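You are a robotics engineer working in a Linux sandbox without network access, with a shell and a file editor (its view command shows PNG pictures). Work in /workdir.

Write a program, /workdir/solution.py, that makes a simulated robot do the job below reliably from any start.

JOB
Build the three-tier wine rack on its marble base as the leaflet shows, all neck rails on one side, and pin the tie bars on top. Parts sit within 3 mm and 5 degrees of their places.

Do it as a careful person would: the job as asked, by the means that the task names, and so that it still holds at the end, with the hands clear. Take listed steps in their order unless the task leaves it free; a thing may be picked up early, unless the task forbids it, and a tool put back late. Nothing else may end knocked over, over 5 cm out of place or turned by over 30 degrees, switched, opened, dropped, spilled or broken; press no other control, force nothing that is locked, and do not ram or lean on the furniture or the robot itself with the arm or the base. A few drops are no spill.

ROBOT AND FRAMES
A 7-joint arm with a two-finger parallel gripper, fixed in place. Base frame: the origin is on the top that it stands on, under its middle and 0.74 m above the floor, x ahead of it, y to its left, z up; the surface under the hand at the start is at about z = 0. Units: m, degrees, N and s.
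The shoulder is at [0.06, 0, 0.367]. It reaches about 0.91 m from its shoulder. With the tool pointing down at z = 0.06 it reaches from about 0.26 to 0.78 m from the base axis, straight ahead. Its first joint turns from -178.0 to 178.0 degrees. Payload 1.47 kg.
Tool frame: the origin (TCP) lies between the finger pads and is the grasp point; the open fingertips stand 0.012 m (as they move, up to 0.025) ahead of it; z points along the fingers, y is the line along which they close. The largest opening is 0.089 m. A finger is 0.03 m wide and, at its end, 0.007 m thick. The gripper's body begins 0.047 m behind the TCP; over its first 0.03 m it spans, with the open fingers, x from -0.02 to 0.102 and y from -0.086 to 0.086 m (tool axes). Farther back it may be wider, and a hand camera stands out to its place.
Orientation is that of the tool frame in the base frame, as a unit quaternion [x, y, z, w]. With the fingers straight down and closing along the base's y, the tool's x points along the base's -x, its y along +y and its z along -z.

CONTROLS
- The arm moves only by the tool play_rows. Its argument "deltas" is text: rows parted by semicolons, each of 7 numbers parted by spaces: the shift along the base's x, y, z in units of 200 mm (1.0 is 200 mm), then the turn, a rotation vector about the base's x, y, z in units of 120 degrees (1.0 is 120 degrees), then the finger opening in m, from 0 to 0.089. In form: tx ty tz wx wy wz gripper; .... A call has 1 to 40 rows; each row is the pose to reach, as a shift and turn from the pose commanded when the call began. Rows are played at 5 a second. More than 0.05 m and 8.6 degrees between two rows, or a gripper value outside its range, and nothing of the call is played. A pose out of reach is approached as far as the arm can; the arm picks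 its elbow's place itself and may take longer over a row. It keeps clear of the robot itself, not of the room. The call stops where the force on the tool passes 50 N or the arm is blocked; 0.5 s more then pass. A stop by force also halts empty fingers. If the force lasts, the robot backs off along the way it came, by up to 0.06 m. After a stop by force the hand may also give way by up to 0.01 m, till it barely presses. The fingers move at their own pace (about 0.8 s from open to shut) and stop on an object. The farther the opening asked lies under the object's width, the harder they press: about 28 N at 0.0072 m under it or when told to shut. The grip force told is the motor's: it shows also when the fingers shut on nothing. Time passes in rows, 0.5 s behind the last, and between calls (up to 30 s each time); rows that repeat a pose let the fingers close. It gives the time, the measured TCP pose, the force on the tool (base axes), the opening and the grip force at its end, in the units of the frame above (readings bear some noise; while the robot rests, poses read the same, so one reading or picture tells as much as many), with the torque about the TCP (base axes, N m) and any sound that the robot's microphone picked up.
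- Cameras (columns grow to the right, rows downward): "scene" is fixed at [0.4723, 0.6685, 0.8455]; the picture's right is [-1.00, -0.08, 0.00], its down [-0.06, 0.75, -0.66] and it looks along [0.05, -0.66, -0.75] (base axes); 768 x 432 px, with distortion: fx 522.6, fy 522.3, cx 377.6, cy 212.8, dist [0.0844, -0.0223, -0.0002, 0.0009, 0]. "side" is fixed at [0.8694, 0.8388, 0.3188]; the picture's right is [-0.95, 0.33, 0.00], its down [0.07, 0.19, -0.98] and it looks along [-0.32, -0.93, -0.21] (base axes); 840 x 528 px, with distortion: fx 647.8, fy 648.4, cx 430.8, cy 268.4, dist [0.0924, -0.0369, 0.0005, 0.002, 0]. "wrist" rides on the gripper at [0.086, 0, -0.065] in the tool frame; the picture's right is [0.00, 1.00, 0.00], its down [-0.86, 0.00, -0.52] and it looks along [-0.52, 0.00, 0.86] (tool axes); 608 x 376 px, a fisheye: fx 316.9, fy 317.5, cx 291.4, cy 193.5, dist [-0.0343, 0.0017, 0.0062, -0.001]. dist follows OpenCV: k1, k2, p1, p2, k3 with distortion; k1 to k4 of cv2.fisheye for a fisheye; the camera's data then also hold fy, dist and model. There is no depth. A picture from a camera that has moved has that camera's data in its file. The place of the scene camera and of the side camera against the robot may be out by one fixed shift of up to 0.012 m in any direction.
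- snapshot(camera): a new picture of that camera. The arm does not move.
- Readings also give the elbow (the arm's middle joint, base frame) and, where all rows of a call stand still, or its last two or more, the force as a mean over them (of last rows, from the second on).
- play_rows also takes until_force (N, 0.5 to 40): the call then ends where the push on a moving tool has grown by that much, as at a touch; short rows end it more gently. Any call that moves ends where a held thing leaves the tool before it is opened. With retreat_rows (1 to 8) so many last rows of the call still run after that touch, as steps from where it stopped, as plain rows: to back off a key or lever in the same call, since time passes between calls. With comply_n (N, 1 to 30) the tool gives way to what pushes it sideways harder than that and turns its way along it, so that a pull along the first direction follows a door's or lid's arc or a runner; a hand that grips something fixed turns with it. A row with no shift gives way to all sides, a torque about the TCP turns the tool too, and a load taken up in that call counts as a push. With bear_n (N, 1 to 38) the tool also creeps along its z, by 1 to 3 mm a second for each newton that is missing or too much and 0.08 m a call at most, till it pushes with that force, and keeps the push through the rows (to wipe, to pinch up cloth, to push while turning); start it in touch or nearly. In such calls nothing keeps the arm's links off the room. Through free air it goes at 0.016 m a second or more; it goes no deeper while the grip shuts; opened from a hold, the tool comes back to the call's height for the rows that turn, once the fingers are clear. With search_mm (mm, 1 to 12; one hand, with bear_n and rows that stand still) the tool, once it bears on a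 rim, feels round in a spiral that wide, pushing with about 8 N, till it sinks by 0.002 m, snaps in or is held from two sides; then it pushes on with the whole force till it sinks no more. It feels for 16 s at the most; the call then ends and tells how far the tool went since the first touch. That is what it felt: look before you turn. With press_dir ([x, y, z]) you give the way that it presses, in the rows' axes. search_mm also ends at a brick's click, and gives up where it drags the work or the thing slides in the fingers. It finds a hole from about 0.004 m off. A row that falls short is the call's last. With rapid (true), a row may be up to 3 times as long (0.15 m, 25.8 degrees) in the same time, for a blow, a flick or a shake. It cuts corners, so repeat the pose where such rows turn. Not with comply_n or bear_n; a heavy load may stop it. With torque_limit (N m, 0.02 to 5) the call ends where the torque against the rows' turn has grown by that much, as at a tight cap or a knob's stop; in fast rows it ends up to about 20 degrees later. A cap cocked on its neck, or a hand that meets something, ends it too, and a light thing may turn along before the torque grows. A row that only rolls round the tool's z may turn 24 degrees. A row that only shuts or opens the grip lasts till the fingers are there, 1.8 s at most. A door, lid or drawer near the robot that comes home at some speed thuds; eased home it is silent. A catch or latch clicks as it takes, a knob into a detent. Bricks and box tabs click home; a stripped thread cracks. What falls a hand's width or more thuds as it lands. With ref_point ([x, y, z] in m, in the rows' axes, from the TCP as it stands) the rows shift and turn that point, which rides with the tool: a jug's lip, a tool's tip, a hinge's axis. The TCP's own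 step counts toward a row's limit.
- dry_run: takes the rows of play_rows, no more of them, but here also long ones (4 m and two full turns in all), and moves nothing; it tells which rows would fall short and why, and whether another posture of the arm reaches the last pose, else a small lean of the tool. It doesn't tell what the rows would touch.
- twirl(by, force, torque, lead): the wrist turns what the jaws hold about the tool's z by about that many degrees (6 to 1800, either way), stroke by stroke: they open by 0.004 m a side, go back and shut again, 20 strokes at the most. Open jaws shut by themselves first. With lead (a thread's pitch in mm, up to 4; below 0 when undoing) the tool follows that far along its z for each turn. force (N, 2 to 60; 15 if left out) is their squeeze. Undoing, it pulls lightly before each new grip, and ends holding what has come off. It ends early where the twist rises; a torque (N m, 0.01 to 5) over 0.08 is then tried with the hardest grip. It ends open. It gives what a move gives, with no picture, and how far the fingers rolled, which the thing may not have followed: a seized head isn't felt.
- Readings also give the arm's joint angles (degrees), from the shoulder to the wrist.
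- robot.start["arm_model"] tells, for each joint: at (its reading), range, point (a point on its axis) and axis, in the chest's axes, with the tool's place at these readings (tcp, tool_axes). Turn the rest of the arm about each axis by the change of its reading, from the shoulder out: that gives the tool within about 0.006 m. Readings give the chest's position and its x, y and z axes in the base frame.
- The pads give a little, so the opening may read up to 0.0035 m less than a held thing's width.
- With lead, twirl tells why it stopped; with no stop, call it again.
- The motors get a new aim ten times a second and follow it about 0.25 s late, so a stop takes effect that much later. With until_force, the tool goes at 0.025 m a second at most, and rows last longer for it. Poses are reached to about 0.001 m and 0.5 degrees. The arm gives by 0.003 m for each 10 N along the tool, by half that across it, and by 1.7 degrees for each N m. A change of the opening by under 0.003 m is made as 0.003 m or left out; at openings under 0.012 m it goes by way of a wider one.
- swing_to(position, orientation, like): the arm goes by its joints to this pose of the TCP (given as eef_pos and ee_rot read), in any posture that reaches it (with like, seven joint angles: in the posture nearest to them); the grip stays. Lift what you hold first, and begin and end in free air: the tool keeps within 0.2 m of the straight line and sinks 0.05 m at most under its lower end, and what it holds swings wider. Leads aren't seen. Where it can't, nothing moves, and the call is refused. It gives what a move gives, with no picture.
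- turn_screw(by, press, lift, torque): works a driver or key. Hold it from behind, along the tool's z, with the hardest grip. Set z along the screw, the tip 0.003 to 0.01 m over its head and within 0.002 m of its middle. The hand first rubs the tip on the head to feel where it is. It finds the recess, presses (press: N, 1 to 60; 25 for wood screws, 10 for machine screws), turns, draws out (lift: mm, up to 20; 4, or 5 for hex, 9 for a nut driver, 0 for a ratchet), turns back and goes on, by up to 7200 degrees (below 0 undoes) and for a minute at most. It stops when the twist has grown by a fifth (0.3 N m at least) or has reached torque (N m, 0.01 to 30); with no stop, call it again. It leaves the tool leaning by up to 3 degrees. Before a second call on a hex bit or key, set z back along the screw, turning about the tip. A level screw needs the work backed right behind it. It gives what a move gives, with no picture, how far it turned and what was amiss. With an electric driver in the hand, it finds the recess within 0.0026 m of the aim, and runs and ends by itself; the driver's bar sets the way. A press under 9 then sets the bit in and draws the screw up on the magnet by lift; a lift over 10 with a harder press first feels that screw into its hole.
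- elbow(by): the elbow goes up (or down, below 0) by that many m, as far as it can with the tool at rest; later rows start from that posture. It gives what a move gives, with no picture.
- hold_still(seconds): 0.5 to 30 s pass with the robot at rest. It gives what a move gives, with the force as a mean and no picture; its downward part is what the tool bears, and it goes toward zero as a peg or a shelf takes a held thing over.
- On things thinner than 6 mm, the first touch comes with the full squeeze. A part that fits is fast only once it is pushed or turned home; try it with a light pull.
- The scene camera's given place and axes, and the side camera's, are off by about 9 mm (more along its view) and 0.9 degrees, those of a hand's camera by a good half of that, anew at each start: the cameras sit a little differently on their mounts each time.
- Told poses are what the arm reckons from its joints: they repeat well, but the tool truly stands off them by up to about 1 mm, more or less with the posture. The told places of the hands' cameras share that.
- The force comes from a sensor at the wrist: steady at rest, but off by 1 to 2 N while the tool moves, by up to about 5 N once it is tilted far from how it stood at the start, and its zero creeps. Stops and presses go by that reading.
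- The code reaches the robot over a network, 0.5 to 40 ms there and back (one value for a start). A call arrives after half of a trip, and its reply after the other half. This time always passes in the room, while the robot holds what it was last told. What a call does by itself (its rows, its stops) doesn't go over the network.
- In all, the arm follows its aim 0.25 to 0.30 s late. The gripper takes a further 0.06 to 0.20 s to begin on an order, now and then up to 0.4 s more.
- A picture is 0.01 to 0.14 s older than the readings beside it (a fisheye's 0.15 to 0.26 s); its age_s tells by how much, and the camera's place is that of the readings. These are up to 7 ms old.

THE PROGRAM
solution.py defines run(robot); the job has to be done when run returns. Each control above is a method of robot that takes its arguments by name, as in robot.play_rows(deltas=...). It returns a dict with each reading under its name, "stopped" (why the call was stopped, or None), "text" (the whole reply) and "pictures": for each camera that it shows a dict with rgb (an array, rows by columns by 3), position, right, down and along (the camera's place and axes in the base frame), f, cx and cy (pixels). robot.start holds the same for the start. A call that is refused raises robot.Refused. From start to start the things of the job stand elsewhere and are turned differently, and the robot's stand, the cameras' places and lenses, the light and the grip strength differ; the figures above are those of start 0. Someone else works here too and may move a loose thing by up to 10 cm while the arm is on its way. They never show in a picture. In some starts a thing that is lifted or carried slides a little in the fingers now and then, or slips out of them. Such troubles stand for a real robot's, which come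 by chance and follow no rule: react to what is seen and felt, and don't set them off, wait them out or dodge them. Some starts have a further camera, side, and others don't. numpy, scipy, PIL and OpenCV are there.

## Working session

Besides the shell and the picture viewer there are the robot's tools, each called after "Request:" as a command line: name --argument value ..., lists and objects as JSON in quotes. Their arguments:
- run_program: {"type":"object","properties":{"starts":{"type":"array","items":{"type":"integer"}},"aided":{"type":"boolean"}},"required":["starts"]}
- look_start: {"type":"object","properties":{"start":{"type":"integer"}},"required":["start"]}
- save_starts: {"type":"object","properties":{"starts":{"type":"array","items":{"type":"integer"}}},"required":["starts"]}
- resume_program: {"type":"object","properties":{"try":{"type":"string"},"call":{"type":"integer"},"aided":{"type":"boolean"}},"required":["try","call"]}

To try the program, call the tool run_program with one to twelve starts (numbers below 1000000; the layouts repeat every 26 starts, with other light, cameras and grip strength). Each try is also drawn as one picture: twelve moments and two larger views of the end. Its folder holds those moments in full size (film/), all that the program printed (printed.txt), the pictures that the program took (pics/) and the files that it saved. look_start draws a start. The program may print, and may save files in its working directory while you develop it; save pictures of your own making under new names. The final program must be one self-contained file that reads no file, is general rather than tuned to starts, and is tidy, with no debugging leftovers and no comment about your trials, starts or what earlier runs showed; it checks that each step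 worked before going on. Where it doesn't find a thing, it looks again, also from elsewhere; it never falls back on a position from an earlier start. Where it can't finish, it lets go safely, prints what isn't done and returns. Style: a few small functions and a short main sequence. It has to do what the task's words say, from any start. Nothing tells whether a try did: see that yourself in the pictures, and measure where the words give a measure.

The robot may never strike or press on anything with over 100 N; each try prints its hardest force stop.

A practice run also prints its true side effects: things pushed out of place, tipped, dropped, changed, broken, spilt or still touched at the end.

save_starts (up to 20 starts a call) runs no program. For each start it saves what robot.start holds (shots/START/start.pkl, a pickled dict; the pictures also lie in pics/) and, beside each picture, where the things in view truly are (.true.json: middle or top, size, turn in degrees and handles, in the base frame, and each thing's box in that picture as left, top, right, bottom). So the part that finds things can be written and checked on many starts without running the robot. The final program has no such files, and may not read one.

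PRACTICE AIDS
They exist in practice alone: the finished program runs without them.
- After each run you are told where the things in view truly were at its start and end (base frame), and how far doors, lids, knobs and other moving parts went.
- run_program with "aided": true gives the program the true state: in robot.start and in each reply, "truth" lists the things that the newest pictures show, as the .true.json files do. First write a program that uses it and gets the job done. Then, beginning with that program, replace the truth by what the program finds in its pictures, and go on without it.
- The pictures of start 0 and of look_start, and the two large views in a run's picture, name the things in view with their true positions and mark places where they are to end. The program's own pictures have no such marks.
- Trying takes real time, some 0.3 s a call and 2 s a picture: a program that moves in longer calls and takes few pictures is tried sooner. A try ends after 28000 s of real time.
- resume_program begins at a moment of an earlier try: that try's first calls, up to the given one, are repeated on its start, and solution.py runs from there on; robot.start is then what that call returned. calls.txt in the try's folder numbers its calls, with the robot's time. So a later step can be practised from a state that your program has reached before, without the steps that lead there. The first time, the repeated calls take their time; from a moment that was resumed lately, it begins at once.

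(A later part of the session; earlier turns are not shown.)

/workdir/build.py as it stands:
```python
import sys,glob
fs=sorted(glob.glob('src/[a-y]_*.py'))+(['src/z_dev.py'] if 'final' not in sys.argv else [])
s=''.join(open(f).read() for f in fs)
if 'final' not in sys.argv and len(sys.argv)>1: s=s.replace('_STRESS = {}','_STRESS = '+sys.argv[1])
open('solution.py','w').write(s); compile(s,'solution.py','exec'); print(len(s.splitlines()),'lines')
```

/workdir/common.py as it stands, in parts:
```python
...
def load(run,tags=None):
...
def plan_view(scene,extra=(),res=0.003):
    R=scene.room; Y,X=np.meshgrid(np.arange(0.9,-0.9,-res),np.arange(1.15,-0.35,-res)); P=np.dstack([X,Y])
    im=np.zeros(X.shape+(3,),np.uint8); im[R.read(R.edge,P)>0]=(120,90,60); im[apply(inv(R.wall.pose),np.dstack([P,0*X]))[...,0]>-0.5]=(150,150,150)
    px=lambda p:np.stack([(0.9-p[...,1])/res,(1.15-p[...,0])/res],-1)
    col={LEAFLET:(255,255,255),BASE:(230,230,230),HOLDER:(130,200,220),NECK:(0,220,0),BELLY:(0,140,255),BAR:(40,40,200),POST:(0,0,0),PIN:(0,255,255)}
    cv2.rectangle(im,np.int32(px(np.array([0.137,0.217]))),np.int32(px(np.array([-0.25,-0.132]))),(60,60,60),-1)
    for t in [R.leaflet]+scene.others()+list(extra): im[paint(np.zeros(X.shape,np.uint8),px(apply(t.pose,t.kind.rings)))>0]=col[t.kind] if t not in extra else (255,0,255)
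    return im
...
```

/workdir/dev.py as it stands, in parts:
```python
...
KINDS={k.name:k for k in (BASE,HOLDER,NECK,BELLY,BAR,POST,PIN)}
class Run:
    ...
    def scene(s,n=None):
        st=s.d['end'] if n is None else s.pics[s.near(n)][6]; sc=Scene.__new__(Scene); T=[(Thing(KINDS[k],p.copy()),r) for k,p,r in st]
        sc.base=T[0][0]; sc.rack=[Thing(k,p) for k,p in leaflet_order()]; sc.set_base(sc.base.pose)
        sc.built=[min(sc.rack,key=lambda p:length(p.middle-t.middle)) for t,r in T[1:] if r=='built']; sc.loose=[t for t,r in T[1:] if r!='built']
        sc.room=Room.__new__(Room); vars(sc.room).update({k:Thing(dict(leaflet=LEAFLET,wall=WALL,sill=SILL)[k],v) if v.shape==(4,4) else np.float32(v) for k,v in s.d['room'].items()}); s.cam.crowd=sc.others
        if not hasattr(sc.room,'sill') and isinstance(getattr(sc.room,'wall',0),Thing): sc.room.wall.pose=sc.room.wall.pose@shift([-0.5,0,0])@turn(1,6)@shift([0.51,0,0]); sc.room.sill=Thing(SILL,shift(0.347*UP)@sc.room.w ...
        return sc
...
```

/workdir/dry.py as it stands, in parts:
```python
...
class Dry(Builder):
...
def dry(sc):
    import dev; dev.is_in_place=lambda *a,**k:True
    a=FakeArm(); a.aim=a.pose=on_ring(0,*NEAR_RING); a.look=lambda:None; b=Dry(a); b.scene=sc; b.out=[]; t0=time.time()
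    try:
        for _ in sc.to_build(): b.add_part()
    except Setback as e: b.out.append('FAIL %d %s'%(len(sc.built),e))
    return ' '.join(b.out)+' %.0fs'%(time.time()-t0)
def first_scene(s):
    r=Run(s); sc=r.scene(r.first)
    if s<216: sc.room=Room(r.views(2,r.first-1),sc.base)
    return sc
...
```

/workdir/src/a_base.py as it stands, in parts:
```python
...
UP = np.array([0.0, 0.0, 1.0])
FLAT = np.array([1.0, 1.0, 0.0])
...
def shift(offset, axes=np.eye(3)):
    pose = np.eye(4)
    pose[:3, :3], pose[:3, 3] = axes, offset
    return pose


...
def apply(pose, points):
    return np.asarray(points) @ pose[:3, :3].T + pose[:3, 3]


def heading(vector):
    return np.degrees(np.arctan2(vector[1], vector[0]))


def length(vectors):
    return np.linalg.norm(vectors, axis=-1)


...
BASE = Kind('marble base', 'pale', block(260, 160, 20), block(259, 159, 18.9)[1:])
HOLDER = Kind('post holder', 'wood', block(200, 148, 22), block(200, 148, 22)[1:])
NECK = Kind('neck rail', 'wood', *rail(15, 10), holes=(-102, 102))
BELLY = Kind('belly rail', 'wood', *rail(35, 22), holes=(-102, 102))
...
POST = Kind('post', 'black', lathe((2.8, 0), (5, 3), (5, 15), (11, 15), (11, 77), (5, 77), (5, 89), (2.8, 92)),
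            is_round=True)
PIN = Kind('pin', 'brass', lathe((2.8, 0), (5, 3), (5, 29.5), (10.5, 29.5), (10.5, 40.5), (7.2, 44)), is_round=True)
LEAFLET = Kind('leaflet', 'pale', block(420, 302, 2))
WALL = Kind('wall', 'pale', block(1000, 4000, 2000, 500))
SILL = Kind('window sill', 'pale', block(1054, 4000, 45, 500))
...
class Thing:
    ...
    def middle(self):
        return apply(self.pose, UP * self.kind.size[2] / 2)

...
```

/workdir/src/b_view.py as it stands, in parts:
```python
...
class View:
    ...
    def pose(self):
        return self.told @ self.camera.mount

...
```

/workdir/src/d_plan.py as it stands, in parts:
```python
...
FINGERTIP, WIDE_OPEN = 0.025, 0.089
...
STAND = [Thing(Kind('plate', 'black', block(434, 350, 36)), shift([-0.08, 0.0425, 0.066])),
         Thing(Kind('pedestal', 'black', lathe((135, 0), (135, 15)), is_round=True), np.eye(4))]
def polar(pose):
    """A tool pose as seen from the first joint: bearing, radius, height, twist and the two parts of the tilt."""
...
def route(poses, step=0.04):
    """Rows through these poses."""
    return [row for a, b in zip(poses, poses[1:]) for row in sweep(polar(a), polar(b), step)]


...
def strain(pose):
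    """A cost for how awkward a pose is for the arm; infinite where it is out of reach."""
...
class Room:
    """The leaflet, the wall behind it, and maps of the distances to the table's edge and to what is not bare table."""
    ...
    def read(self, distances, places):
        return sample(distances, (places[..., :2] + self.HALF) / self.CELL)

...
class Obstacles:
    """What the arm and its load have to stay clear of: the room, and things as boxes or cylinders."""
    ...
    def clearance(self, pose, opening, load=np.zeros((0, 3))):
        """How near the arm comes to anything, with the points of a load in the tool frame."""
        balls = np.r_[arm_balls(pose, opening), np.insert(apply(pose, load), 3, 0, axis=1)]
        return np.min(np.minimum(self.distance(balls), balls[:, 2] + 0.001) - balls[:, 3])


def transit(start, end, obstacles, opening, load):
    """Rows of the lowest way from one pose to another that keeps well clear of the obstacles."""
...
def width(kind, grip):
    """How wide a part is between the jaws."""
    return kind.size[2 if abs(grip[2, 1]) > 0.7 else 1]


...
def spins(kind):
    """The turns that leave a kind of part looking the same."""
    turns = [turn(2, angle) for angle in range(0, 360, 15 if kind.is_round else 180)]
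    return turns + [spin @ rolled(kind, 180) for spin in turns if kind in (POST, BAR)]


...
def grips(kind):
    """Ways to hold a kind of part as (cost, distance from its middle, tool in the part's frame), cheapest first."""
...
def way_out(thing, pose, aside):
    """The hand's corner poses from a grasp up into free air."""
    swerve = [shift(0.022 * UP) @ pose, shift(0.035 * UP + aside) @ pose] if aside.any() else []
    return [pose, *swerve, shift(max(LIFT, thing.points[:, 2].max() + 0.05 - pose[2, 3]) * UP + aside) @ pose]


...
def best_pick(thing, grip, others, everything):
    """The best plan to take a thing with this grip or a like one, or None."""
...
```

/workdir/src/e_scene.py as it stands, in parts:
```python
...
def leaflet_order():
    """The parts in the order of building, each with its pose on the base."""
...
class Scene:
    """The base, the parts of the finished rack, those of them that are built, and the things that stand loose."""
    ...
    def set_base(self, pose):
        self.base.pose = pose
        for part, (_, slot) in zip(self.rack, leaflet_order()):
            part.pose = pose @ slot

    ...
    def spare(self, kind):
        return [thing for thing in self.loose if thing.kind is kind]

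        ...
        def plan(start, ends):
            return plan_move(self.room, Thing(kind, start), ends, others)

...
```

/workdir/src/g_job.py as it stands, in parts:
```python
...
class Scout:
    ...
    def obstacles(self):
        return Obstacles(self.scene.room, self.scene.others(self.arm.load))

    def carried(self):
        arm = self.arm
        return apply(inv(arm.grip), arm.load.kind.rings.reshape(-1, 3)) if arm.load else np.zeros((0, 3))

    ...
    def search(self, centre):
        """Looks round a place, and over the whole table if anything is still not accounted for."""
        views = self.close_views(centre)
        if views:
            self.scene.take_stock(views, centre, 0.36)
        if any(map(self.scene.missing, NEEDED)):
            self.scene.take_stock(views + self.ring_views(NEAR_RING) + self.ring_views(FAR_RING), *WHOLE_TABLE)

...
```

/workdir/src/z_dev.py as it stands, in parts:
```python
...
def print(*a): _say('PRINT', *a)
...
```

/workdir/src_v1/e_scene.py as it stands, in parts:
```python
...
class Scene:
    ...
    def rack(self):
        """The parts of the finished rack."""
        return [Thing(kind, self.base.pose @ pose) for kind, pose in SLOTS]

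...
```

```bash
cd /workdir; cat dev.py dry.py ev.py calls.py common.py t15.py sub.py; ls runs
```

```text
import glob
exec(''.join(open(f).read() for f in sorted(glob.glob('/workdir/src/[a-y]_*.py'))+['/workdir/common.py']))
KINDS={k.name:k for k in (BASE,HOLDER,NECK,BELLY,BAR,POST,PIN)}
class Run:
    def __init__(s,name):
        s.dir=sorted(glob.glob(f'/workdir/runs/*start{name}/log.pkl'))[-1][:-8] if isinstance(name,int) else '/workdir/runs/'+name
        s.d=pickle.load(open(s.dir+'/log.pkl','rb')); s.pics={e[1]:e for e in s.d['log'] if e[0]=='pic'}; s.calls={e[1]:e for e in s.d['log'] if e[0]=='call'}
        s.cam=Camera(s.picture(min(s.pics))); s.cam.mount=s.pics[max(s.pics)][5]
        s.first=next((n for n in s.pics if len(s.pics[n][6])>1),None)
    def picture(s,n):
        p=dict(s.pics[n][2]); p['rgb']=cv2.imdecode(np.frombuffer(p['jpg'],np.uint8),1)[...,::-1]; return p
    def near(s,n): return min(s.pics,key=lambda k:abs(k-n))
    def view(s,n):
        e=s.pics[n]; v=View(s.cam,s.picture(n),e[3],e[4]); v.crowd=[Thing(KINDS[k],p.copy()) for k,p,r in e[6]]
        v.held=next((t for t,x in zip(v.crowd,e[6]) if x[2]=='held'),None); v.n=n; return v
    def use(s,v): s.cam.crowd=lambda t:[o for o in v.crowd if o is not t]; return v
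    def views(s,a,b): return [s.view(n) for n in s.pics if a<=n<=b]
    def scene(s,n=None):
        st=s.d['end'] if n is None else s.pics[s.near(n)][6]; sc=Scene.__new__(Scene); T=[(Thing(KINDS[k],p.copy()),r) for k,p,r in st]
        sc.base=T[0][0]; sc.rack=[Thing(k,p) for k,p in leaflet_order()]; sc.set_base(sc.base.pose)
        sc.built=[min(sc.rack,key=lambda p:length(p.middle-t.middle)) for t,r in T[1:] if r=='built']; sc.loose=[t for t,r in T[1:] if r!='built']
        sc.room=Room.__new__(Room); vars(sc.room).update({k:Thing(dict(leaflet=LEAFLET,wall=WALL,sill=SILL)[k],v) if v.shape==(4,4) else np.float32(v) for k,v in s.d['room'].items()}); s.cam.crowd=sc.others
        if not hasattr(sc.room,'sill') and isinstance(getattr(sc.room,'wall',0),Thing): sc.room.wall.pose=sc.room.wall.pose@shift([-0.5,0,0])@turn(1,6)@shift([0.51,0,0]); sc.room.sill=Thing(SILL,shift(0.347*UP)@sc.room.wall.pose)
        return sc
    def show(s,ns,out='v/a.png',cols=3,scale=1,marks=True):
        ns=[s.near(n) for n in ns]; V=[s.view(n) for n in ns]; mont([draw(s.use(v),v.crowd if marks else [],scale) for v in V],out,cols,labels=ns)
from dev import *
class FakeArm:
    load=None; grip=None; jaws=opening=WIDE_OPEN
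class Dry(Builder):
    def travel(s,pose):
        a=s.arm; rows=transit(a.aim,pose,s.obstacles(),a.opening,s.carried()); ob=s.obstacles()
        g=min(ob.clearance(x,a.opening,s.carried()) for x in rows)
        if g<0.004: s.out.append('gap%.0f'%(g*1000))
        a.aim=a.pose=pose
    def pick(s,thing,plan):
        a=s.arm; s.travel(way_out(thing,thing.pose@plan.grip,plan.aside)[-1]); a.load,a.grip=thing,plan.grip; a.opening=width(thing.kind,plan.grip); thing.pose=a.pose@inv(a.grip)
        if plan.cost>1.5: s.out.append('%s%.1f'%(thing.kind.name[:2],plan.cost))
    def place(s,goal,support):
        a=s.arm; goal=best_place(a.load.kind,goal,a.grip,s.obstacles())[1]; s.travel(shift(HOVER*UP)@goal@a.grip); t=a.load; t.pose=goal; a.load=None; a.opening+=RELEASE
        P=goal@a.grip; rise=t.points[:,2].max()+0.01-arm_balls(P,a.opening)[:,2].min(); a.aim=a.pose=shift(min(rise,HOVER)*UP)@P
    def set_down(s,place): s.out.append('P(%s@%d)'%(s.arm.load.kind.name[:2],len(s.scene.built))); Builder.set_down(s,place)
def dry(sc):
    import dev; dev.is_in_place=lambda *a,**k:True
    a=FakeArm(); a.aim=a.pose=on_ring(0,*NEAR_RING); a.look=lambda:None; b=Dry(a); b.scene=sc; b.out=[]; t0=time.time()
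    try:
        for _ in sc.to_build(): b.add_part()
    except Setback as e: b.out.append('FAIL %d %s'%(len(sc.built),e))
    return ' '.join(b.out)+' %.0fs'%(time.time()-t0)
def first_scene(s):
    r=Run(s); sc=r.scene(r.first)
    if s<216: sc.room=Room(r.views(2,r.first-1),sc.base)
    return sc
if __name__=='__main__':
    for s in map(int,sys.argv[1:]): print(s,s%26,dry(first_scene(s)),flush=True)
import sys,glob,re
for a in sys.argv[1:]:
    d=sorted(glob.glob(f'runs/*start{a}/trace.txt'))[-1]; print('==',a); seen={}
    for l in open(d):
        if re.search('PRINT|PARK|LIMBER|SLIDE|RACK|FREE|TESTDROP|DRAG',l) or ('stock' in l and 'missing [] fallen []' not in l):
            t=l[11:].strip().replace('PRINT ','').replace('Setback: ','! '); key=re.sub(r'\.\d| \d+s$','',t)
            key=re.sub(r'\d(?=[ )])','',key); seen[key]=seen.get(key,0)+1
            if seen[key]<=(3 if 'slipped' in t or 'TEST' in t else 1): print(l[:4].strip(),re.sub(r'(?<=\d)\.\d','',t).replace(' out of the fingers','').replace("'",'')[:130],end=' | ')
    print()
from dev import *
r=Run(int(sys.argv[1]) if sys.argv[1].isdigit() else sys.argv[1]); a,b=map(int,sys.argv[2:4])
for n in range(a,b+1):
    if n in r.calls:
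        _,_,name,kw,d=r.calls[n]; P=shift(d['eef_pos'],Rotation.from_quat(d['ee_rot']).as_matrix()); q=polar(P)
        print(n,name[:5],kw.get('deltas','').count(';')+1,kw.get('until_force',''),'az %d r %.3f z %.3f tw %d tilt %d %d'%(*q[:4],*np.degrees(q[4:])),'J',np.round(d['joint angles']).astype(int).tolist(),'g',d['opening'],(d['stopped'] or '')[:40],[str(d[k])[:int(sys.argv[4]) if len(sys.argv)>4 else 100] for k in d if k.startswith('out of')] or '')
import pickle,sys,time,glob
from mont import mont
KN={k.name:k for k in (BASE,NECK,BELLY,BAR)}; KN['rack post']=POST
def truth(L):
    T=[]
    for t,r in L:
        for x in r.get('truth',[]):
            th=Thing(KN[x['name']],shift([*x['centre'][:2],x['foot_top_z'][0]])@turn(2,x['yaw']))
            if not any(o.kind is th.kind and apart(o.pose,th.pose)[0]<0.01 for o in T): T.append(th)
    return T
def draw(v,things,scale=1.5,reach=3):
    im=cv2.resize(np.uint8(np.clip(v.rgb[...,::-1],0,255)),None,fx=scale,fy=scale,interpolation=cv2.INTER_CUBIC)
    for th in things:
        e,n,P=outline(v,th); o=edges(v,th,reach)[2]
        for a,b in zip(e,o):
            x,y=np.int32((a+.5)*scale); im[y:y+1+(scale>2),x:x+1+(scale>2)]=(0,255,0) if abs(b)<1 else (0,0,255)
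    return im
M=np.diag([0.01]*3+[0.02]*3)
def load(run,tags=None):
    L=pickle.load(open(f'runs/{run}/log.pkl','rb')); V=[]; cam=None
    for t,r in L:
        if 'eef_pos' in r: tool=shift(r['eef_pos'],Rotation.from_quat(r['ee_rot']).as_matrix()); g=r['opening']
        elif 'wrist' in r['pictures'] and (tags is None or t in tags):
            cam=cam or Camera(r['pictures']['wrist'])
            try: V.append(View(cam,r['pictures']['wrist'],tool,g))
            except UnboundLocalError: pass
    return L,cam,V
def mstr(m): return '%s %s'%(np.round(m[:3,3]*1000,2),np.round(np.degrees(Rotation.from_matrix(m[:3,:3]).as_rotvec()),2))
def crop(v,things,at,half=45,scale=4):
    im=draw(v,things,scale); c=np.int32(v.project(at)*scale); h=half*scale
    im=cv2.copyMakeBorder(im,h,h,h,h,cv2.BORDER_CONSTANT); c=np.clip(c,0,[607*scale,375*scale])
    return im[c[1]:c[1]+2*h,c[0]:c[0]+2*h].copy()
def plan_view(scene,extra=(),res=0.003):
    R=scene.room; Y,X=np.meshgrid(np.arange(0.9,-0.9,-res),np.arange(1.15,-0.35,-res)); P=np.dstack([X,Y])
    im=np.zeros(X.shape+(3,),np.uint8); im[R.read(R.edge,P)>0]=(120,90,60); im[apply(inv(R.wall.pose),np.dstack([P,0*X]))[...,0]>-0.5]=(150,150,150)
    px=lambda p:np.stack([(0.9-p[...,1])/res,(1.15-p[...,0])/res],-1)
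    col={LEAFLET:(255,255,255),BASE:(230,230,230),HOLDER:(130,200,220),NECK:(0,220,0),BELLY:(0,140,255),BAR:(40,40,200),POST:(0,0,0),PIN:(0,255,255)}
    cv2.rectangle(im,np.int32(px(np.array([0.137,0.217]))),np.int32(px(np.array([-0.25,-0.132]))),(60,60,60),-1)
    for t in [R.leaflet]+scene.others()+list(extra): im[paint(np.zeros(X.shape,np.uint8),px(apply(t.pose,t.kind.rings)))>0]=col[t.kind] if t not in extra else (255,0,255)
    return im
def why(sc,pose,opening,things=None):
    b=arm_balls(pose,opening); out=[(round(float((b[:,2]+0.001-b[:,3]).min()),4),'table',int((b[:,2]-b[:,3]).argmin()))]
    for t in [*STAND,sc.room.wall,sc.room.sill,sc.room.leaflet,*(things or sc.others())]:
        l=np.abs((b[:,:3]-t.middle)@t.pose[:3,:3]); h=t.kind.size/2
        d=np.hypot(np.maximum(length(l[:,:2])-h[0],0),np.maximum(l[:,2]-h[2],0)) if t.kind.is_round else length(np.maximum(l-h,0)); d=d-b[:,3]
        out.append((round(float(d.min()),4),t.kind.name,int(d.argmin())))
    return sorted(out)[:2]
from dev import *
def unravel(sc,t):
  for i in range(4):
    t0=time.time(); c=sc.cost_later(t); print(t.kind.name,np.round(t.middle,3),'up %.2f'%t.pose[2,2],'later %.2f'%c)
    if c<AWKWARD: break
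    p=sc.plan_parking(t); print('  ',p and (round(float(p.cost),2),np.round(polar(t.pose@p.grip),2).tolist(),np.round(apply(p.grip,UP*FINGERTIP),3)),round(time.time()-t0,1),'s')
    if not p: break
    t.pose=best_place(t.kind,p.goal,p.grip,Obstacles(sc.room,sc.others(t)))[1]; print('   at',np.round(polar(t.pose@p.grip),2).tolist())
if __name__=='__main__':
    r=Run(213); sc=r.scene(); unravel(sc,sc.spare(PIN)[0])
    r=Run(210); V=r.views(2,35); sc=r.scene(110); sc.room=Room(V,sc.base); sc.loose=[t for t in sc.loose if not(t.kind is NECK and t.upright)]; unravel(sc,sc.spare(NECK)[0])
A,B,C,D,E_,F,G='src/a_base.py','src/b_view.py','src/c_fit.py','src/d_plan.py','src/e_scene.py','src/f_arm.py','src/g_job.py'
def sub(f,a,b):
    s=open(f).read(); assert s.count(a)==1,(f,s.count(a),a); open(f,'w').write(s.replace(a,b))
003_start0
004_start0
005_start0
006_start0
006_start10
006_start11
006_start2
006_start4
006_start5
006_start8
006_start9
007_start0
007_start26
007_start52
007_start78
008_start101
008_start102
008_start103
008_start104
008_start105
008_start106
009_start105
009_start106
009_start107
010_start208
010_start209
010_start210
010_start211
011_start212
011_start213
011_start214
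011_start215
011_start216
011_start217
011_start218
011_start219
012_start214
013_start220
013_start221
013_start222
013_start223
013_start224
013_start225
013_start226
013_start227
015_start228
015_start229
015_start230
015_start231
015_start232
015_start233
015_start234
015_start236
015_start237
015_start240
015_start252
015_start253
```

```bash
cd /workdir; python3 ev.py 228 229 230 233 240; python3 -c "import mujoco; print(mujoco.__version__)"; cat > t19.py <<'E'
from t15 import *
r=Run(229); sc=r.scene()
for t in sc.loose: print(t.kind.name,np.round(t.middle,3),round(t.pose[2,2],2),round(heading(t.long_axis)))
a=plan_view(sc)
r2=Run(228); sc2=r2.scene()
for t in sc2.loose: print(t.kind.name,np.round(t.middle,3),round(t.pose[2,2],2),round(heading(t.long_axis)))
cv2.imwrite('v/a.png',np.hstack([a,plan_view(sc2)]))
E
python3 t19.py
```

```text
== 228
45 ! the neck rail slipped. | 66 SLIDE (0 -0 5) 1 deg | 89 PARK belly rail (427 707 20) | 168 PARK neck rail (251 678 20) | 168 PARK neck rail (284 709 22) | 168 ! there is no neck rail that can be taken. | 209 Not done, because there is no neck rail that can be taken. Still to be fitted: neck rail, belly rail, post, post, post, post, neck | 
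== 229
12 ! out of reach, approached as far as the arm can. | 103 PARK belly rail (831 -167 20) | 123 PARK belly rail (802 -279 20) | 230 ! the neck rail could not be gripped. | 243 PARK neck rail (861 -164 20) | 253 ! the neck rail slipped. | 267 stock 3 views; missing [] fallen [(neck rail, (859 -199 11))] 3s | 267 PARK neck rail (859 -199 11) | 381 ! there is no neck rail that can be taken. | 454 Not done, because there is no neck rail that can be taken. Still to be fitted: neck rail, belly rail, tie bar, tie bar, pin, pin,  | 
== 230
69 PARK neck rail (852 141 20) | 84 PARK belly rail (879 65 20) | 328 LIMBER [68, 58, -84, 72, -121, -94, 175] | 332 ! a move was refused: it found no way there; nothing moved. | 332 FREE HAND | 333 LIMBER [-15, 65, -50, 26, -135, -95, 123] | 339 LIMBER [-15, 83, -42, 27, -136, -74, 81] | 345 LIMBER [22, 76, -96, 99, -88, -82, 175] | 360 LIMBER [45, 24, -32, 84, -157, -79, 57] | 384 SLIDE (-0 0 2) 3 deg | 451 ! the pin is not seen in its place. | 493 ! the pin does not go home. | 550 RACK 20 -> [0, 1, 2, 3, 4, 5, 6, 7, 8, 9, 10, 11, 12, 13, 14, 16, 17] | 550 stock 3 views; missing [tie bar] fallen [(pin, (740 342 22)), (pin, (753 343 9))] 2s | 565 stock 10 views; missing [tie bar] fallen [(pin, (740 343 22)), (pin, (753 344 9))] 5s | 565 PARK pin (740 343 22) | 565 PARK pin (753 344 9) | 565 ! there is no tie bar that can be taken. | 644 Not done, because there is no tie bar that can be taken. Still to be fitted: tie bar, pin, pin. | 
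== 233
73 PARK pin (145 80 22) | 73 PARK tie bar (280 276 7) | 365 ! there is no pin that can be taken. | 380 PARK pin (146 79 22) | 429 The wine rack is built and pinned. | 
== 240
66 ! the belly rail could not be gripped. | 92 PARK tie bar (158 -92 7) | 253 ! the post slipped. | 261 stock 3 views; missing [] fallen [(post, (417 -160 11))] 1s | 261 PARK post (417 -160 11) | 272 ! the tie bar slipped. | 283 PARK neck rail (469 -45 20) | 317 PARK post (578 -110 11) | 388 ! the belly rail slipped. | 401 PARK belly rail (622 -405 20) | 468 ! the tie bar slipped. | 579 The wine rack is built and pinned. | 
3.10.0
post holder [ 0.239 -0.217  0.011] 1.0 8
belly rail [ 0.104 -0.428  0.02 ] 1.0 -174
tie bar [0.364 0.133 0.007] 1.0 165
tie bar [0.495 0.031 0.007] 1.0 74
pin [ 0.266 -0.363  0.022] 1.0 0
pin [0.395 0.009 0.022] 1.0 0
pin [ 0.217 -0.364  0.022] 1.0 0
pin [ 0.304 -0.086  0.022] 1.0 0
neck rail [ 0.859 -0.199  0.011] 0.0 2
post holder [0.339 0.093 0.011] 1.0 97
belly rail [0.587 0.054 0.02 ] 1.0 -84
belly rail [0.474 0.572 0.02 ] 1.0 86
tie bar [0.121 0.479 0.007] 1.0 51
tie bar [0.523 0.308 0.007] 1.0 175
post [0.399 0.023 0.053] 1.0 0
post [0.348 0.017 0.053] 1.0 0
post [0.393 0.074 0.053] 1.0 0
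post [0.342 0.068 0.053] 1.0 0
pin [0.491 0.147 0.022] 1.0 0
pin [ 0.358 -0.079  0.022] 1.0 0
pin [0.392 0.34  0.022] 1.0 0
pin [0.344 0.232 0.022] 1.0 0
neck rail [0.252 0.679 0.02 ] 1.0 89
neck rail [0.284 0.71  0.023] 0.8 -91
```

View /workdir/v/a.png

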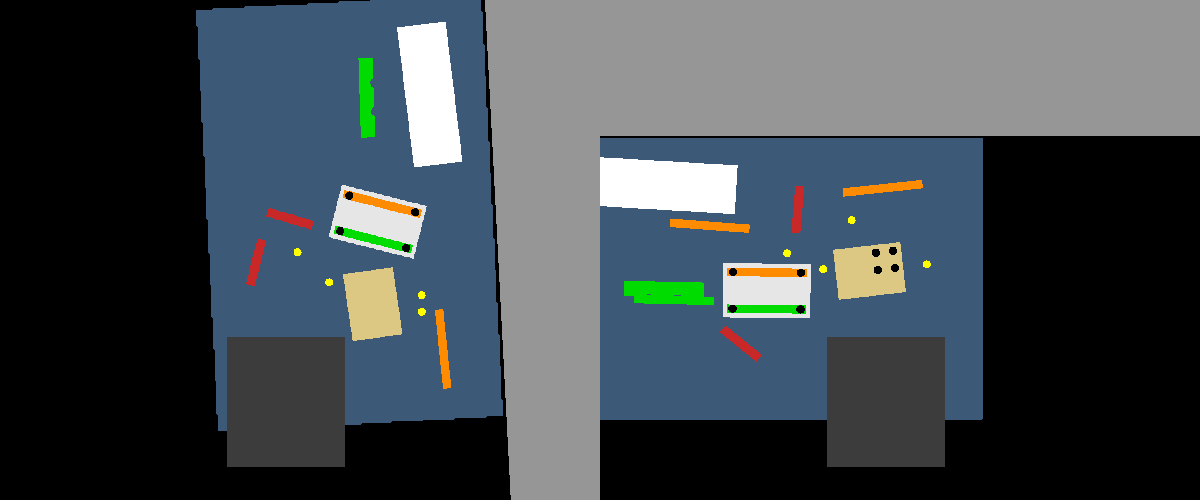

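```bash
cd /workdir; cat > t19.py <<'E'
from dry import *
from t15 import unravel
r=Run(229); sc=r.scene(); t=sc.spare(NECK)[0]
others=sc.others(t); around,ev=Obstacles(sc.room,others),Obstacles(sc.room,others+[t])
n=0
for cost,d,g in grips(NECK):
    p=best_pick(t,g,around,ev)
    if p:
        n+=1
        if n<12: print(round(cost,2),round(p.cost,2),np.round(apply(p.grip,UP*FINGERTIP),3),np.round(polar(t.pose@p.grip),2))
print(n,len(grips(NECK)))
print(dry(Run(228).scene()))
E
python3 t19.py
```

```text
0 1800
FAIL 6 there is no neck rail that can be taken 15s
```

```bash
cd /workdir; cat > t19.py <<'E'
from dry import *
from collections import Counter
def diag(sc,t):
    others=sc.others(t); around,ev=Obstacles(sc.room,others),Obstacles(sc.room,others+[t]); C=Counter()
    for cost,d,g in grips(t.kind):
        for like in (s@g for s in spins(t.kind)):
            pose=t.pose@like
            if strain(pose)==np.inf: C['strain']+=1; continue
            op=width(t.kind,g)+0.01
            if ev.clearance(pose,op)<0.0018: C['clear '+why(sc,pose,op)[0][1]]+=1; continue
            C['pick' if best_pick(t,g,around,ev) else 'way']+=1
    print(t.kind.name,np.round(t.pose,2).tolist(),C)
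sc=Run(229).scene(); diag(sc,sc.spare(NECK)[0])
sc=Run(228).scene()
for t in sc.spare(NECK): diag(sc,t)
E
python3 t19.py
```

```text
neck rail [[1.0, -0.0, 0.03, 0.86], [0.03, 0.0, -1.0, -0.18], [0.0, 1.0, 0.0, 0.01], [0.0, 0.0, 0.0, 1.0]] Counter({'strain': 3540, 'clear post': 49, 'clear belly rail': 11})
neck rail [[0.02, -1.0, 0.0, 0.25], [1.0, 0.02, 0.0, 0.68], [0.0, 0.0, 1.0, 0.0], [0.0, 0.0, 0.0, 1.0]] Counter({'strain': 3169, 'clear neck rail': 203, 'clear post': 200, 'way': 28})
neck rail [[-0.02, 0.8, -0.59, 0.3], [-1.0, -0.02, 0.01, 0.71], [-0.0, 0.59, 0.8, 0.01], [0.0, 0.0, 0.0, 1.0]] Counter({'strain': 3312, 'clear neck rail': 163, 'clear post': 118, 'clear table': 7})
```

```bash
cd /workdir; cat > slips.py <<'E'
import glob,re,sys
for f in sorted(glob.glob('runs/*/trace.txt')):
    if len(sys.argv)>1 and f[5:8]<sys.argv[1]: continue
    L=open(f).read().splitlines()
    for i,l in enumerate(L):
        if 'slipped' in l and 'Not done' not in l:
            p=max(j for j in range(i) if ' pick ' in L[j])
            if any('TESTDROP' in x for x in L[p:i]): continue
            left=[x for x in L[p:i] if 'play_rows' in x][-1:]
            nx=next((x for x in L[i:] if ' pick ' in x),'')
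            g=lambda x:re.sub(r'(?<=\d)\.\d(?=[ )])','',x[18:x.find(' cost')])
            print(f[5:-10],L[p][:4],g(L[p]),re.search(r'pitch \d+',L[p]).group(),'| at',left and re.search(r'\(.*?\)',left[0]).group(),'PLACE'*any(' place' in x for x in L[p:i]),'| next',g(nx))
E
python3 slips.py
```

```text
010_start210   35 neck rail (695 -239 20) up 1.00 pitch 0 | at (694.5 -239.1 117.9)  | next neck rail (471 -98 20) up 1.00
010_start210   88 belly rail (707 -473 20) up 1.00 pitch 30 | at (693.7 -473.5 149.4)  | next tie bar (191 -110 7) up 1.00
011_start212   51 neck rail (746 450 20) up 1.00 pitch 45 | at (734.9 446.1 141.0)  | next neck rail (743 451 20) up 1.00
011_start212  474 post (415 -229 53) up 1.00 pitch 0 | at (511.0 283.6 321.9) PLACE | next post (376 -263 53) up 1.00
011_start213  349 tie bar (281 -66 7) up 1.00 pitch 0 | at (282.1 -66.5 130.3)  | next tie bar (279 -65 7) up 1.00
011_start213  445 pin (346 -182 22) up 1.00 pitch 0 | at (347.8 -177.3 156.9)  | next 
013_start223  146 post (288 -295 53) up 1.00 pitch 0 | at (394.0 -237.8 188.8) PLACE | next post (395 -252 17) up -0.23
013_start223  543 pin (117 -457 22) up 1.00 pitch 0 | at (116.5 -456.7 116.0)  | next pin (116 -457 22) up 1.00
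013_start223  605 pin (128 -296 22) up 1.00 pitch 0 | at (128.5 -296.3 123.3)  | next pin (127 -297 22) up 1.00
013_start225  142 post (301 -327 33) up 0.00 pitch 135 | at (335.2 -308.3 151.5)  | next post (334 -303 33) up 0.00
013_start225  627 post (59 -480 13) up 0.00 pitch 65 | at (59.7 -501.4 100.5)  | next post (56 -490 11) up 0.00
013_start225 1085 post (59 -480 12) up 0.00 pitch 85 | at (59.6 -502.1 98.9)  | next post (59 -502 11) up 0.00
013_start225 1101 post (59 -502 11) up 0.00 pitch 85 | at (59.6 -524.1 104.2)  | next post (60 -507 11) up 0.00
013_start225 1214 post (60 -480 12) up 0.00 pitch 85 | at (60.7 -501.8 87.6)  | next post (62 -483 11) up 0.00
013_start225 1404 post (60 -481 12) up -0.00 pitch 85 | at (59.9 -500.3 132.6)  | next post (58 -489 11) up 0.00
013_start225 1448 post (60 -480 11) up 0.00 pitch 85 | at (60.0 -501.1 101.4)  | next 
015_start228   37 neck rail (313 707 20) up 1.00 pitch 20 | at (313.5 704.0 137.5)  | next neck rail (93 693 20) up 1.00
015_start229  243 neck rail (861 -164 20) up 1.00 pitch 30 | at (852.7 -164.1 143.1)  | next neck rail (761 73 20) up 1.00
015_start232  228 post (136 -261 53) up 1.00 pitch 10 | at (237.6 -278.6 249.8) PLACE | next post (240 -298 33) up 0.00
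015_start236  346 tie bar (197 -219 7) up 1.00 pitch 0 | at (196.7 -217.6 247.2) PLACE | next tie bar (197 -199 7) up 1.00
015_start236  404 pin (12 -319 22) up 1.00 pitch 0 | at (11.7 -317.9 157.6)  | next pin (11 -317 22) up 1.00
015_start237  238 post (397 93 53) up 1.00 pitch 0 | at (397.2 93.7 140.4)  | next post (398 93 53) up 1.00
015_start240  243 post (70 -264 53) up 1.00 pitch 10 | at (418.8 -192.5 257.0) PLACE | next tie bar (158 -92 7) up 1.00
015_start240  261 tie bar (158 -92 7) up 1.00 pitch 20 | at (52.3 -483.8 65.7) PLACE | next neck rail (469 -45 20) up 1.00
015_start240  377 belly rail (708 -378 20) up 1.00 pitch 20 | at (600.3 -360.9 285.2) PLACE | next belly rail (622 -405 20) up 1.00
015_start240  457 tie bar (256 -76 7) up 1.00 pitch 0 | at (267.2 -118.5 328.4) PLACE | next tie bar (281 -116 7) up 1.00
```

```bash
cd /workdir; cp -r src src_v3; cat > mc0.py <<'E'
# record the nominal carries of every layout
from dry import *
import dry as D
def state(sc): return dict(built=[sc.rack.index(p) for p in sc.built],loose=[(t.kind.name,t.pose.copy()) for t in sc.loose])
REC=[]
class Rec(Dry):
    def pick(s,thing,plan):
        way=way_out(thing,thing.pose@plan.grip,plan.aside)
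        REC.append(dict(state=state(s.scene),k=s.scene.loose.index(thing),grip=plan.grip,path=[way[0]]+route(way,0.015))); Dry.pick(s,thing,plan)
    def travel(s,pose):
        a=s.arm
        if a.load: REC[-1]['path']+=transit(a.aim,pose,s.obstacles(),a.opening,s.carried())
        a.aim=a.pose=pose
D.Dry=Rec
for s in map(int,sys.argv[1:]):
    REC.clear(); sc=first_scene(s); room={k:v.pose if isinstance(v,Thing) else np.float16(v) for k,v in vars(sc.room).items()}
    print(s,s%26,D.dry(sc),len(REC),flush=True); pickle.dump(dict(room=room,base=sc.base.pose,rec=REC),open(f'mc/n{s%26}.pkl','wb'))
E
mkdir -p mc; export OMP_NUM_THREADS=1 OPENBLAS_NUM_THREADS=1; (python3 mc0.py $(seq 208 220) > mc/o1.txt 2>&1 &) ; (python3 mc0.py $(seq 221 233) > mc/o2.txt 2>&1 &); sleep 2; ls runs/015_start231; cat runs/015_start231/printed.txt | head -30
```

```text
calls.txt
film
film.png
log.pkl
pics
printed.txt
solution.py
trace.txt
built 20 calls 427 setbacks 1 
```

View /workdir/runs/015_start231/film.png

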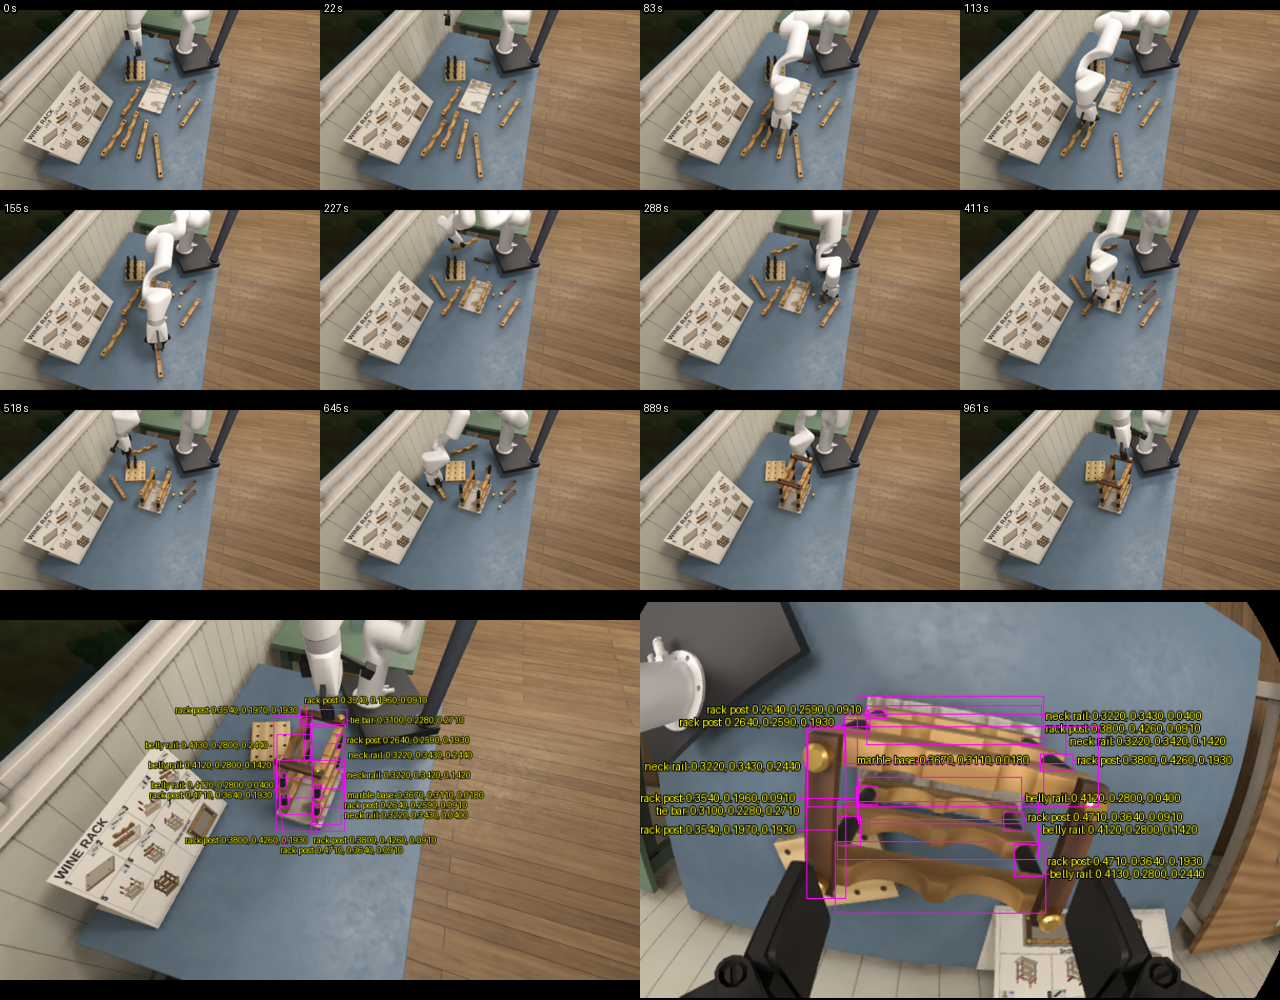

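```bash
cd /workdir; cat > mc1.py <<'E'
# drop parts along the recorded carries
from dev import *
import mujoco
def mk(N,st):
    sc=Scene.__new__(Scene); sc.base=Thing(BASE,N['base']); sc.rack=[Thing(k,p) for k,p in leaflet_order()]; sc.set_base(sc.base.pose)
    sc.built=[sc.rack[i] for i in st['built']]; sc.loose=[Thing(KINDS[k],p.copy()) for k,p in st['loose']]
    sc.room=Room.__new__(Room); vars(sc.room).update({k:Thing(dict(leaflet=LEAFLET,wall=WALL,sill=SILL)[k],v) if v.shape==(4,4) else np.float32(v) for k,v in N['room'].items()}); return sc
def box(x0,x1,y0,y1,z0,z1,d=700): return f'<geom type="box" density="{d}" pos="{(x0+x1)/2e3} {(y0+y1)/2e3} {(z0+z1)/2e3}" size="{(x1-x0)/2e3} {(y1-y0)/2e3} {(z1-z0)/2e3}"/>'
def cyl(r,z0,z1,d=1200,x=0,y=0): return f'<geom type="cylinder" density="{d}" pos="{x/1e3} {y/1e3} {(z0+z1)/2e3}" size="{r/1e3} {(z1-z0)/2e3}"/>'
def geoms(k):
    if k is POST: return cyl(5,0,92)+cyl(11,15,77)
    if k is PIN: return cyl(5,0,30,3000)+cyl(10.5,29.5,43,3000)
    if k is BASE: return box(-130,130,-80,80,0,20)+''.join(cyl(5,20,35,x=x,y=y) for x in(-102,102) for y in(-55,55))
    if k is HOLDER:
        xs=[-100,-83.6,-72.4,-31.6,-20.4,20.4,31.6,72.4,83.6,100]; ys=[-74,-57.6,-46.4,-5.6,5.6,46.4,57.6,74]
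        return box(-100,100,-74,74,0,7)+''.join(box(a,b,-74,74,7,22) for a,b in zip(xs[::2],xs[1::2]))+''.join(box(-100,100,a,b,7,22) for a,b in zip(ys[::2],ys[1::2]))
    if k in(NECK,BELLY):
        h,d=(15,10) if k is NECK else (35,22); s=box(-118,118,-11,11,0,40-d)
        for f,z0,z1 in((0.55,40-d,40-d/2),(0.92,40-d/2,40)): s+=''.join(box(a,b,-11,11,z0,z1) for a,b in((-118,-43-h*f),(-43+h*f,43-h*f),(43+h*f,118)))
        return s
    x,y,z=k.size*1000
    return cyl(x/2,0,z) if k.is_round else box(-x/2,x/2,-y/2,y/2,0,z)
def body(t,free):
    q=Rotation.from_matrix(t.pose[:3,:3]).as_quat(); return f'<body pos="{" ".join(map(str,t.pose[:3,3]))}" quat="{q[3]} {q[0]} {q[1]} {q[2]}">{"<freejoint/>"*free}{geoms(t.kind)}</body>'
def drop(sc,t,vel,rng):
    dyn=[t]+[o for o in sc.loose if o is not t and o.kind is not HOLDER and length((o.middle-t.middle)*FLAT)<0.3]
    st=[o for o in sc.others() if o not in dyn]+[sc.room.leaflet,sc.room.wall,*STAND]
    m=mujoco.MjModel.from_xml_string('<mujoco><option timestep="0.001" cone="elliptic"/><default><geom condim="6" friction="0.6 0.003 0.0003" solref="0.005 1"/></default><worldbody><geom type="plane" size="2 2 .1"/>'+''.join(body(o,1) for o in dyn)+''.join(body(o,0) for o in st)+'</worldbody></mujoco>')
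    d=mujoco.MjData(m); d.qvel[:3]=vel+rng.normal(0,0.01,3); d.qvel[3:6]=rng.normal(0,0.7,3); mujoco.mj_step(m,d,2500)
    for o,q in zip(dyn,d.qpos.reshape(-1,7)):
        P=shift(q[:3],Rotation.from_quat(q[[4,5,6,3]]).as_matrix())
        if o is t or length(apply(P,o.kind.rings)-apply(o.pose,o.kind.rings)).max()>0.008: o.pose=P
if __name__=='__main__':
    rng=np.random.default_rng(1); out=[]
    for L in range(26):
        N=pickle.load(open(f'mc/n{L}.pkl','rb'))
        for i,r in enumerate(N['rec']):
            sc=mk(N,r['state']); t=sc.loose[r['k']]; path=r['path']; n=len(path)
            j=rng.integers(1,7) if rng.random()<0.4 else rng.integers(7,max(min(n,36),9)); j=min(j,n-2)
            t.pose=path[j]@inv(r['grip']); z=t.middle[2]; drop(sc,t,(path[j+1]-path[j])[:3,3]*5*0.8,rng)
            out.append(dict(L=L,i=i,k=r['k'],z=z,state=dict(built=r['state']['built'],loose=[(o.kind.name,o.pose) for o in sc.loose])))
    pickle.dump(out,open('mc/drops.pkl','wb')); print(len(out))
E
sleep 560; cat mc/o1.txt mc/o2.txt
```

```text
Traceback (most recent call last):
  File "/workdir/mc0.py", line 16, in <module>
    REC.clear(); sc=first_scene(s); room={k:v.pose if isinstance(v,Thing) else np.float16(v) for k,v in vars(sc.room).items()}
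                    ~~~~~~~~~~~^^^
  File "/workdir/dry.py", line 26, in first_scene
    if s<216: sc.room=Room(r.views(2,r.first-1),sc.base)
                                     ~~~~~~~^~
TypeError: unsupported operand type(s) for -: 'NoneType' and 'int'
221 13 ti1.7 P(ti@2) be1.5 60s 21
222 14 P(be@2) ti1.9 P(ti@2) 108s 22
223 15 be1.8 P(be@2) 59s 21
224 16 ne1.5 P(be@2) be1.7 P(be@2) 112s 22
225 17 be1.9 P(be@2) P(ti@2) 77s 22
226 18 be1.9 ti2.3 80s 20
```

```bash
cd /workdir; cat > t19.py <<'E'
from dev import *
for d in sorted(glob.glob('runs/01*start*/log.pkl')):
    s=int(d.split('start')[1][:-8])
    if s%26<13: print(s,s%26,Run(s).first,end=' | ')
E
python3 t19.py;  export OMP_NUM_THREADS=1 OPENBLAS_NUM_THREADS=1; (python3 mc0.py 234 209 236 237 212 213 240 215 216 217 218 219 220 > mc/o1.txt 2>&1 &) ; sleep 20; cat mc/o1.txt
```

```text
208 0 None | 209 1 42 | 210 2 39 | 211 3 None | 212 4 39 | 213 5 41 | 214 6 41 | 215 7 40 | 216 8 47 | 217 9 58 | 218 10 36 | 219 11 36 | 220 12 62 | 234 0 48 | 236 2 44 | 237 3 59 | 240 6 45 | 
```

```bash
cd /workdir; python3 build.py
```

```text
1393 lines
```

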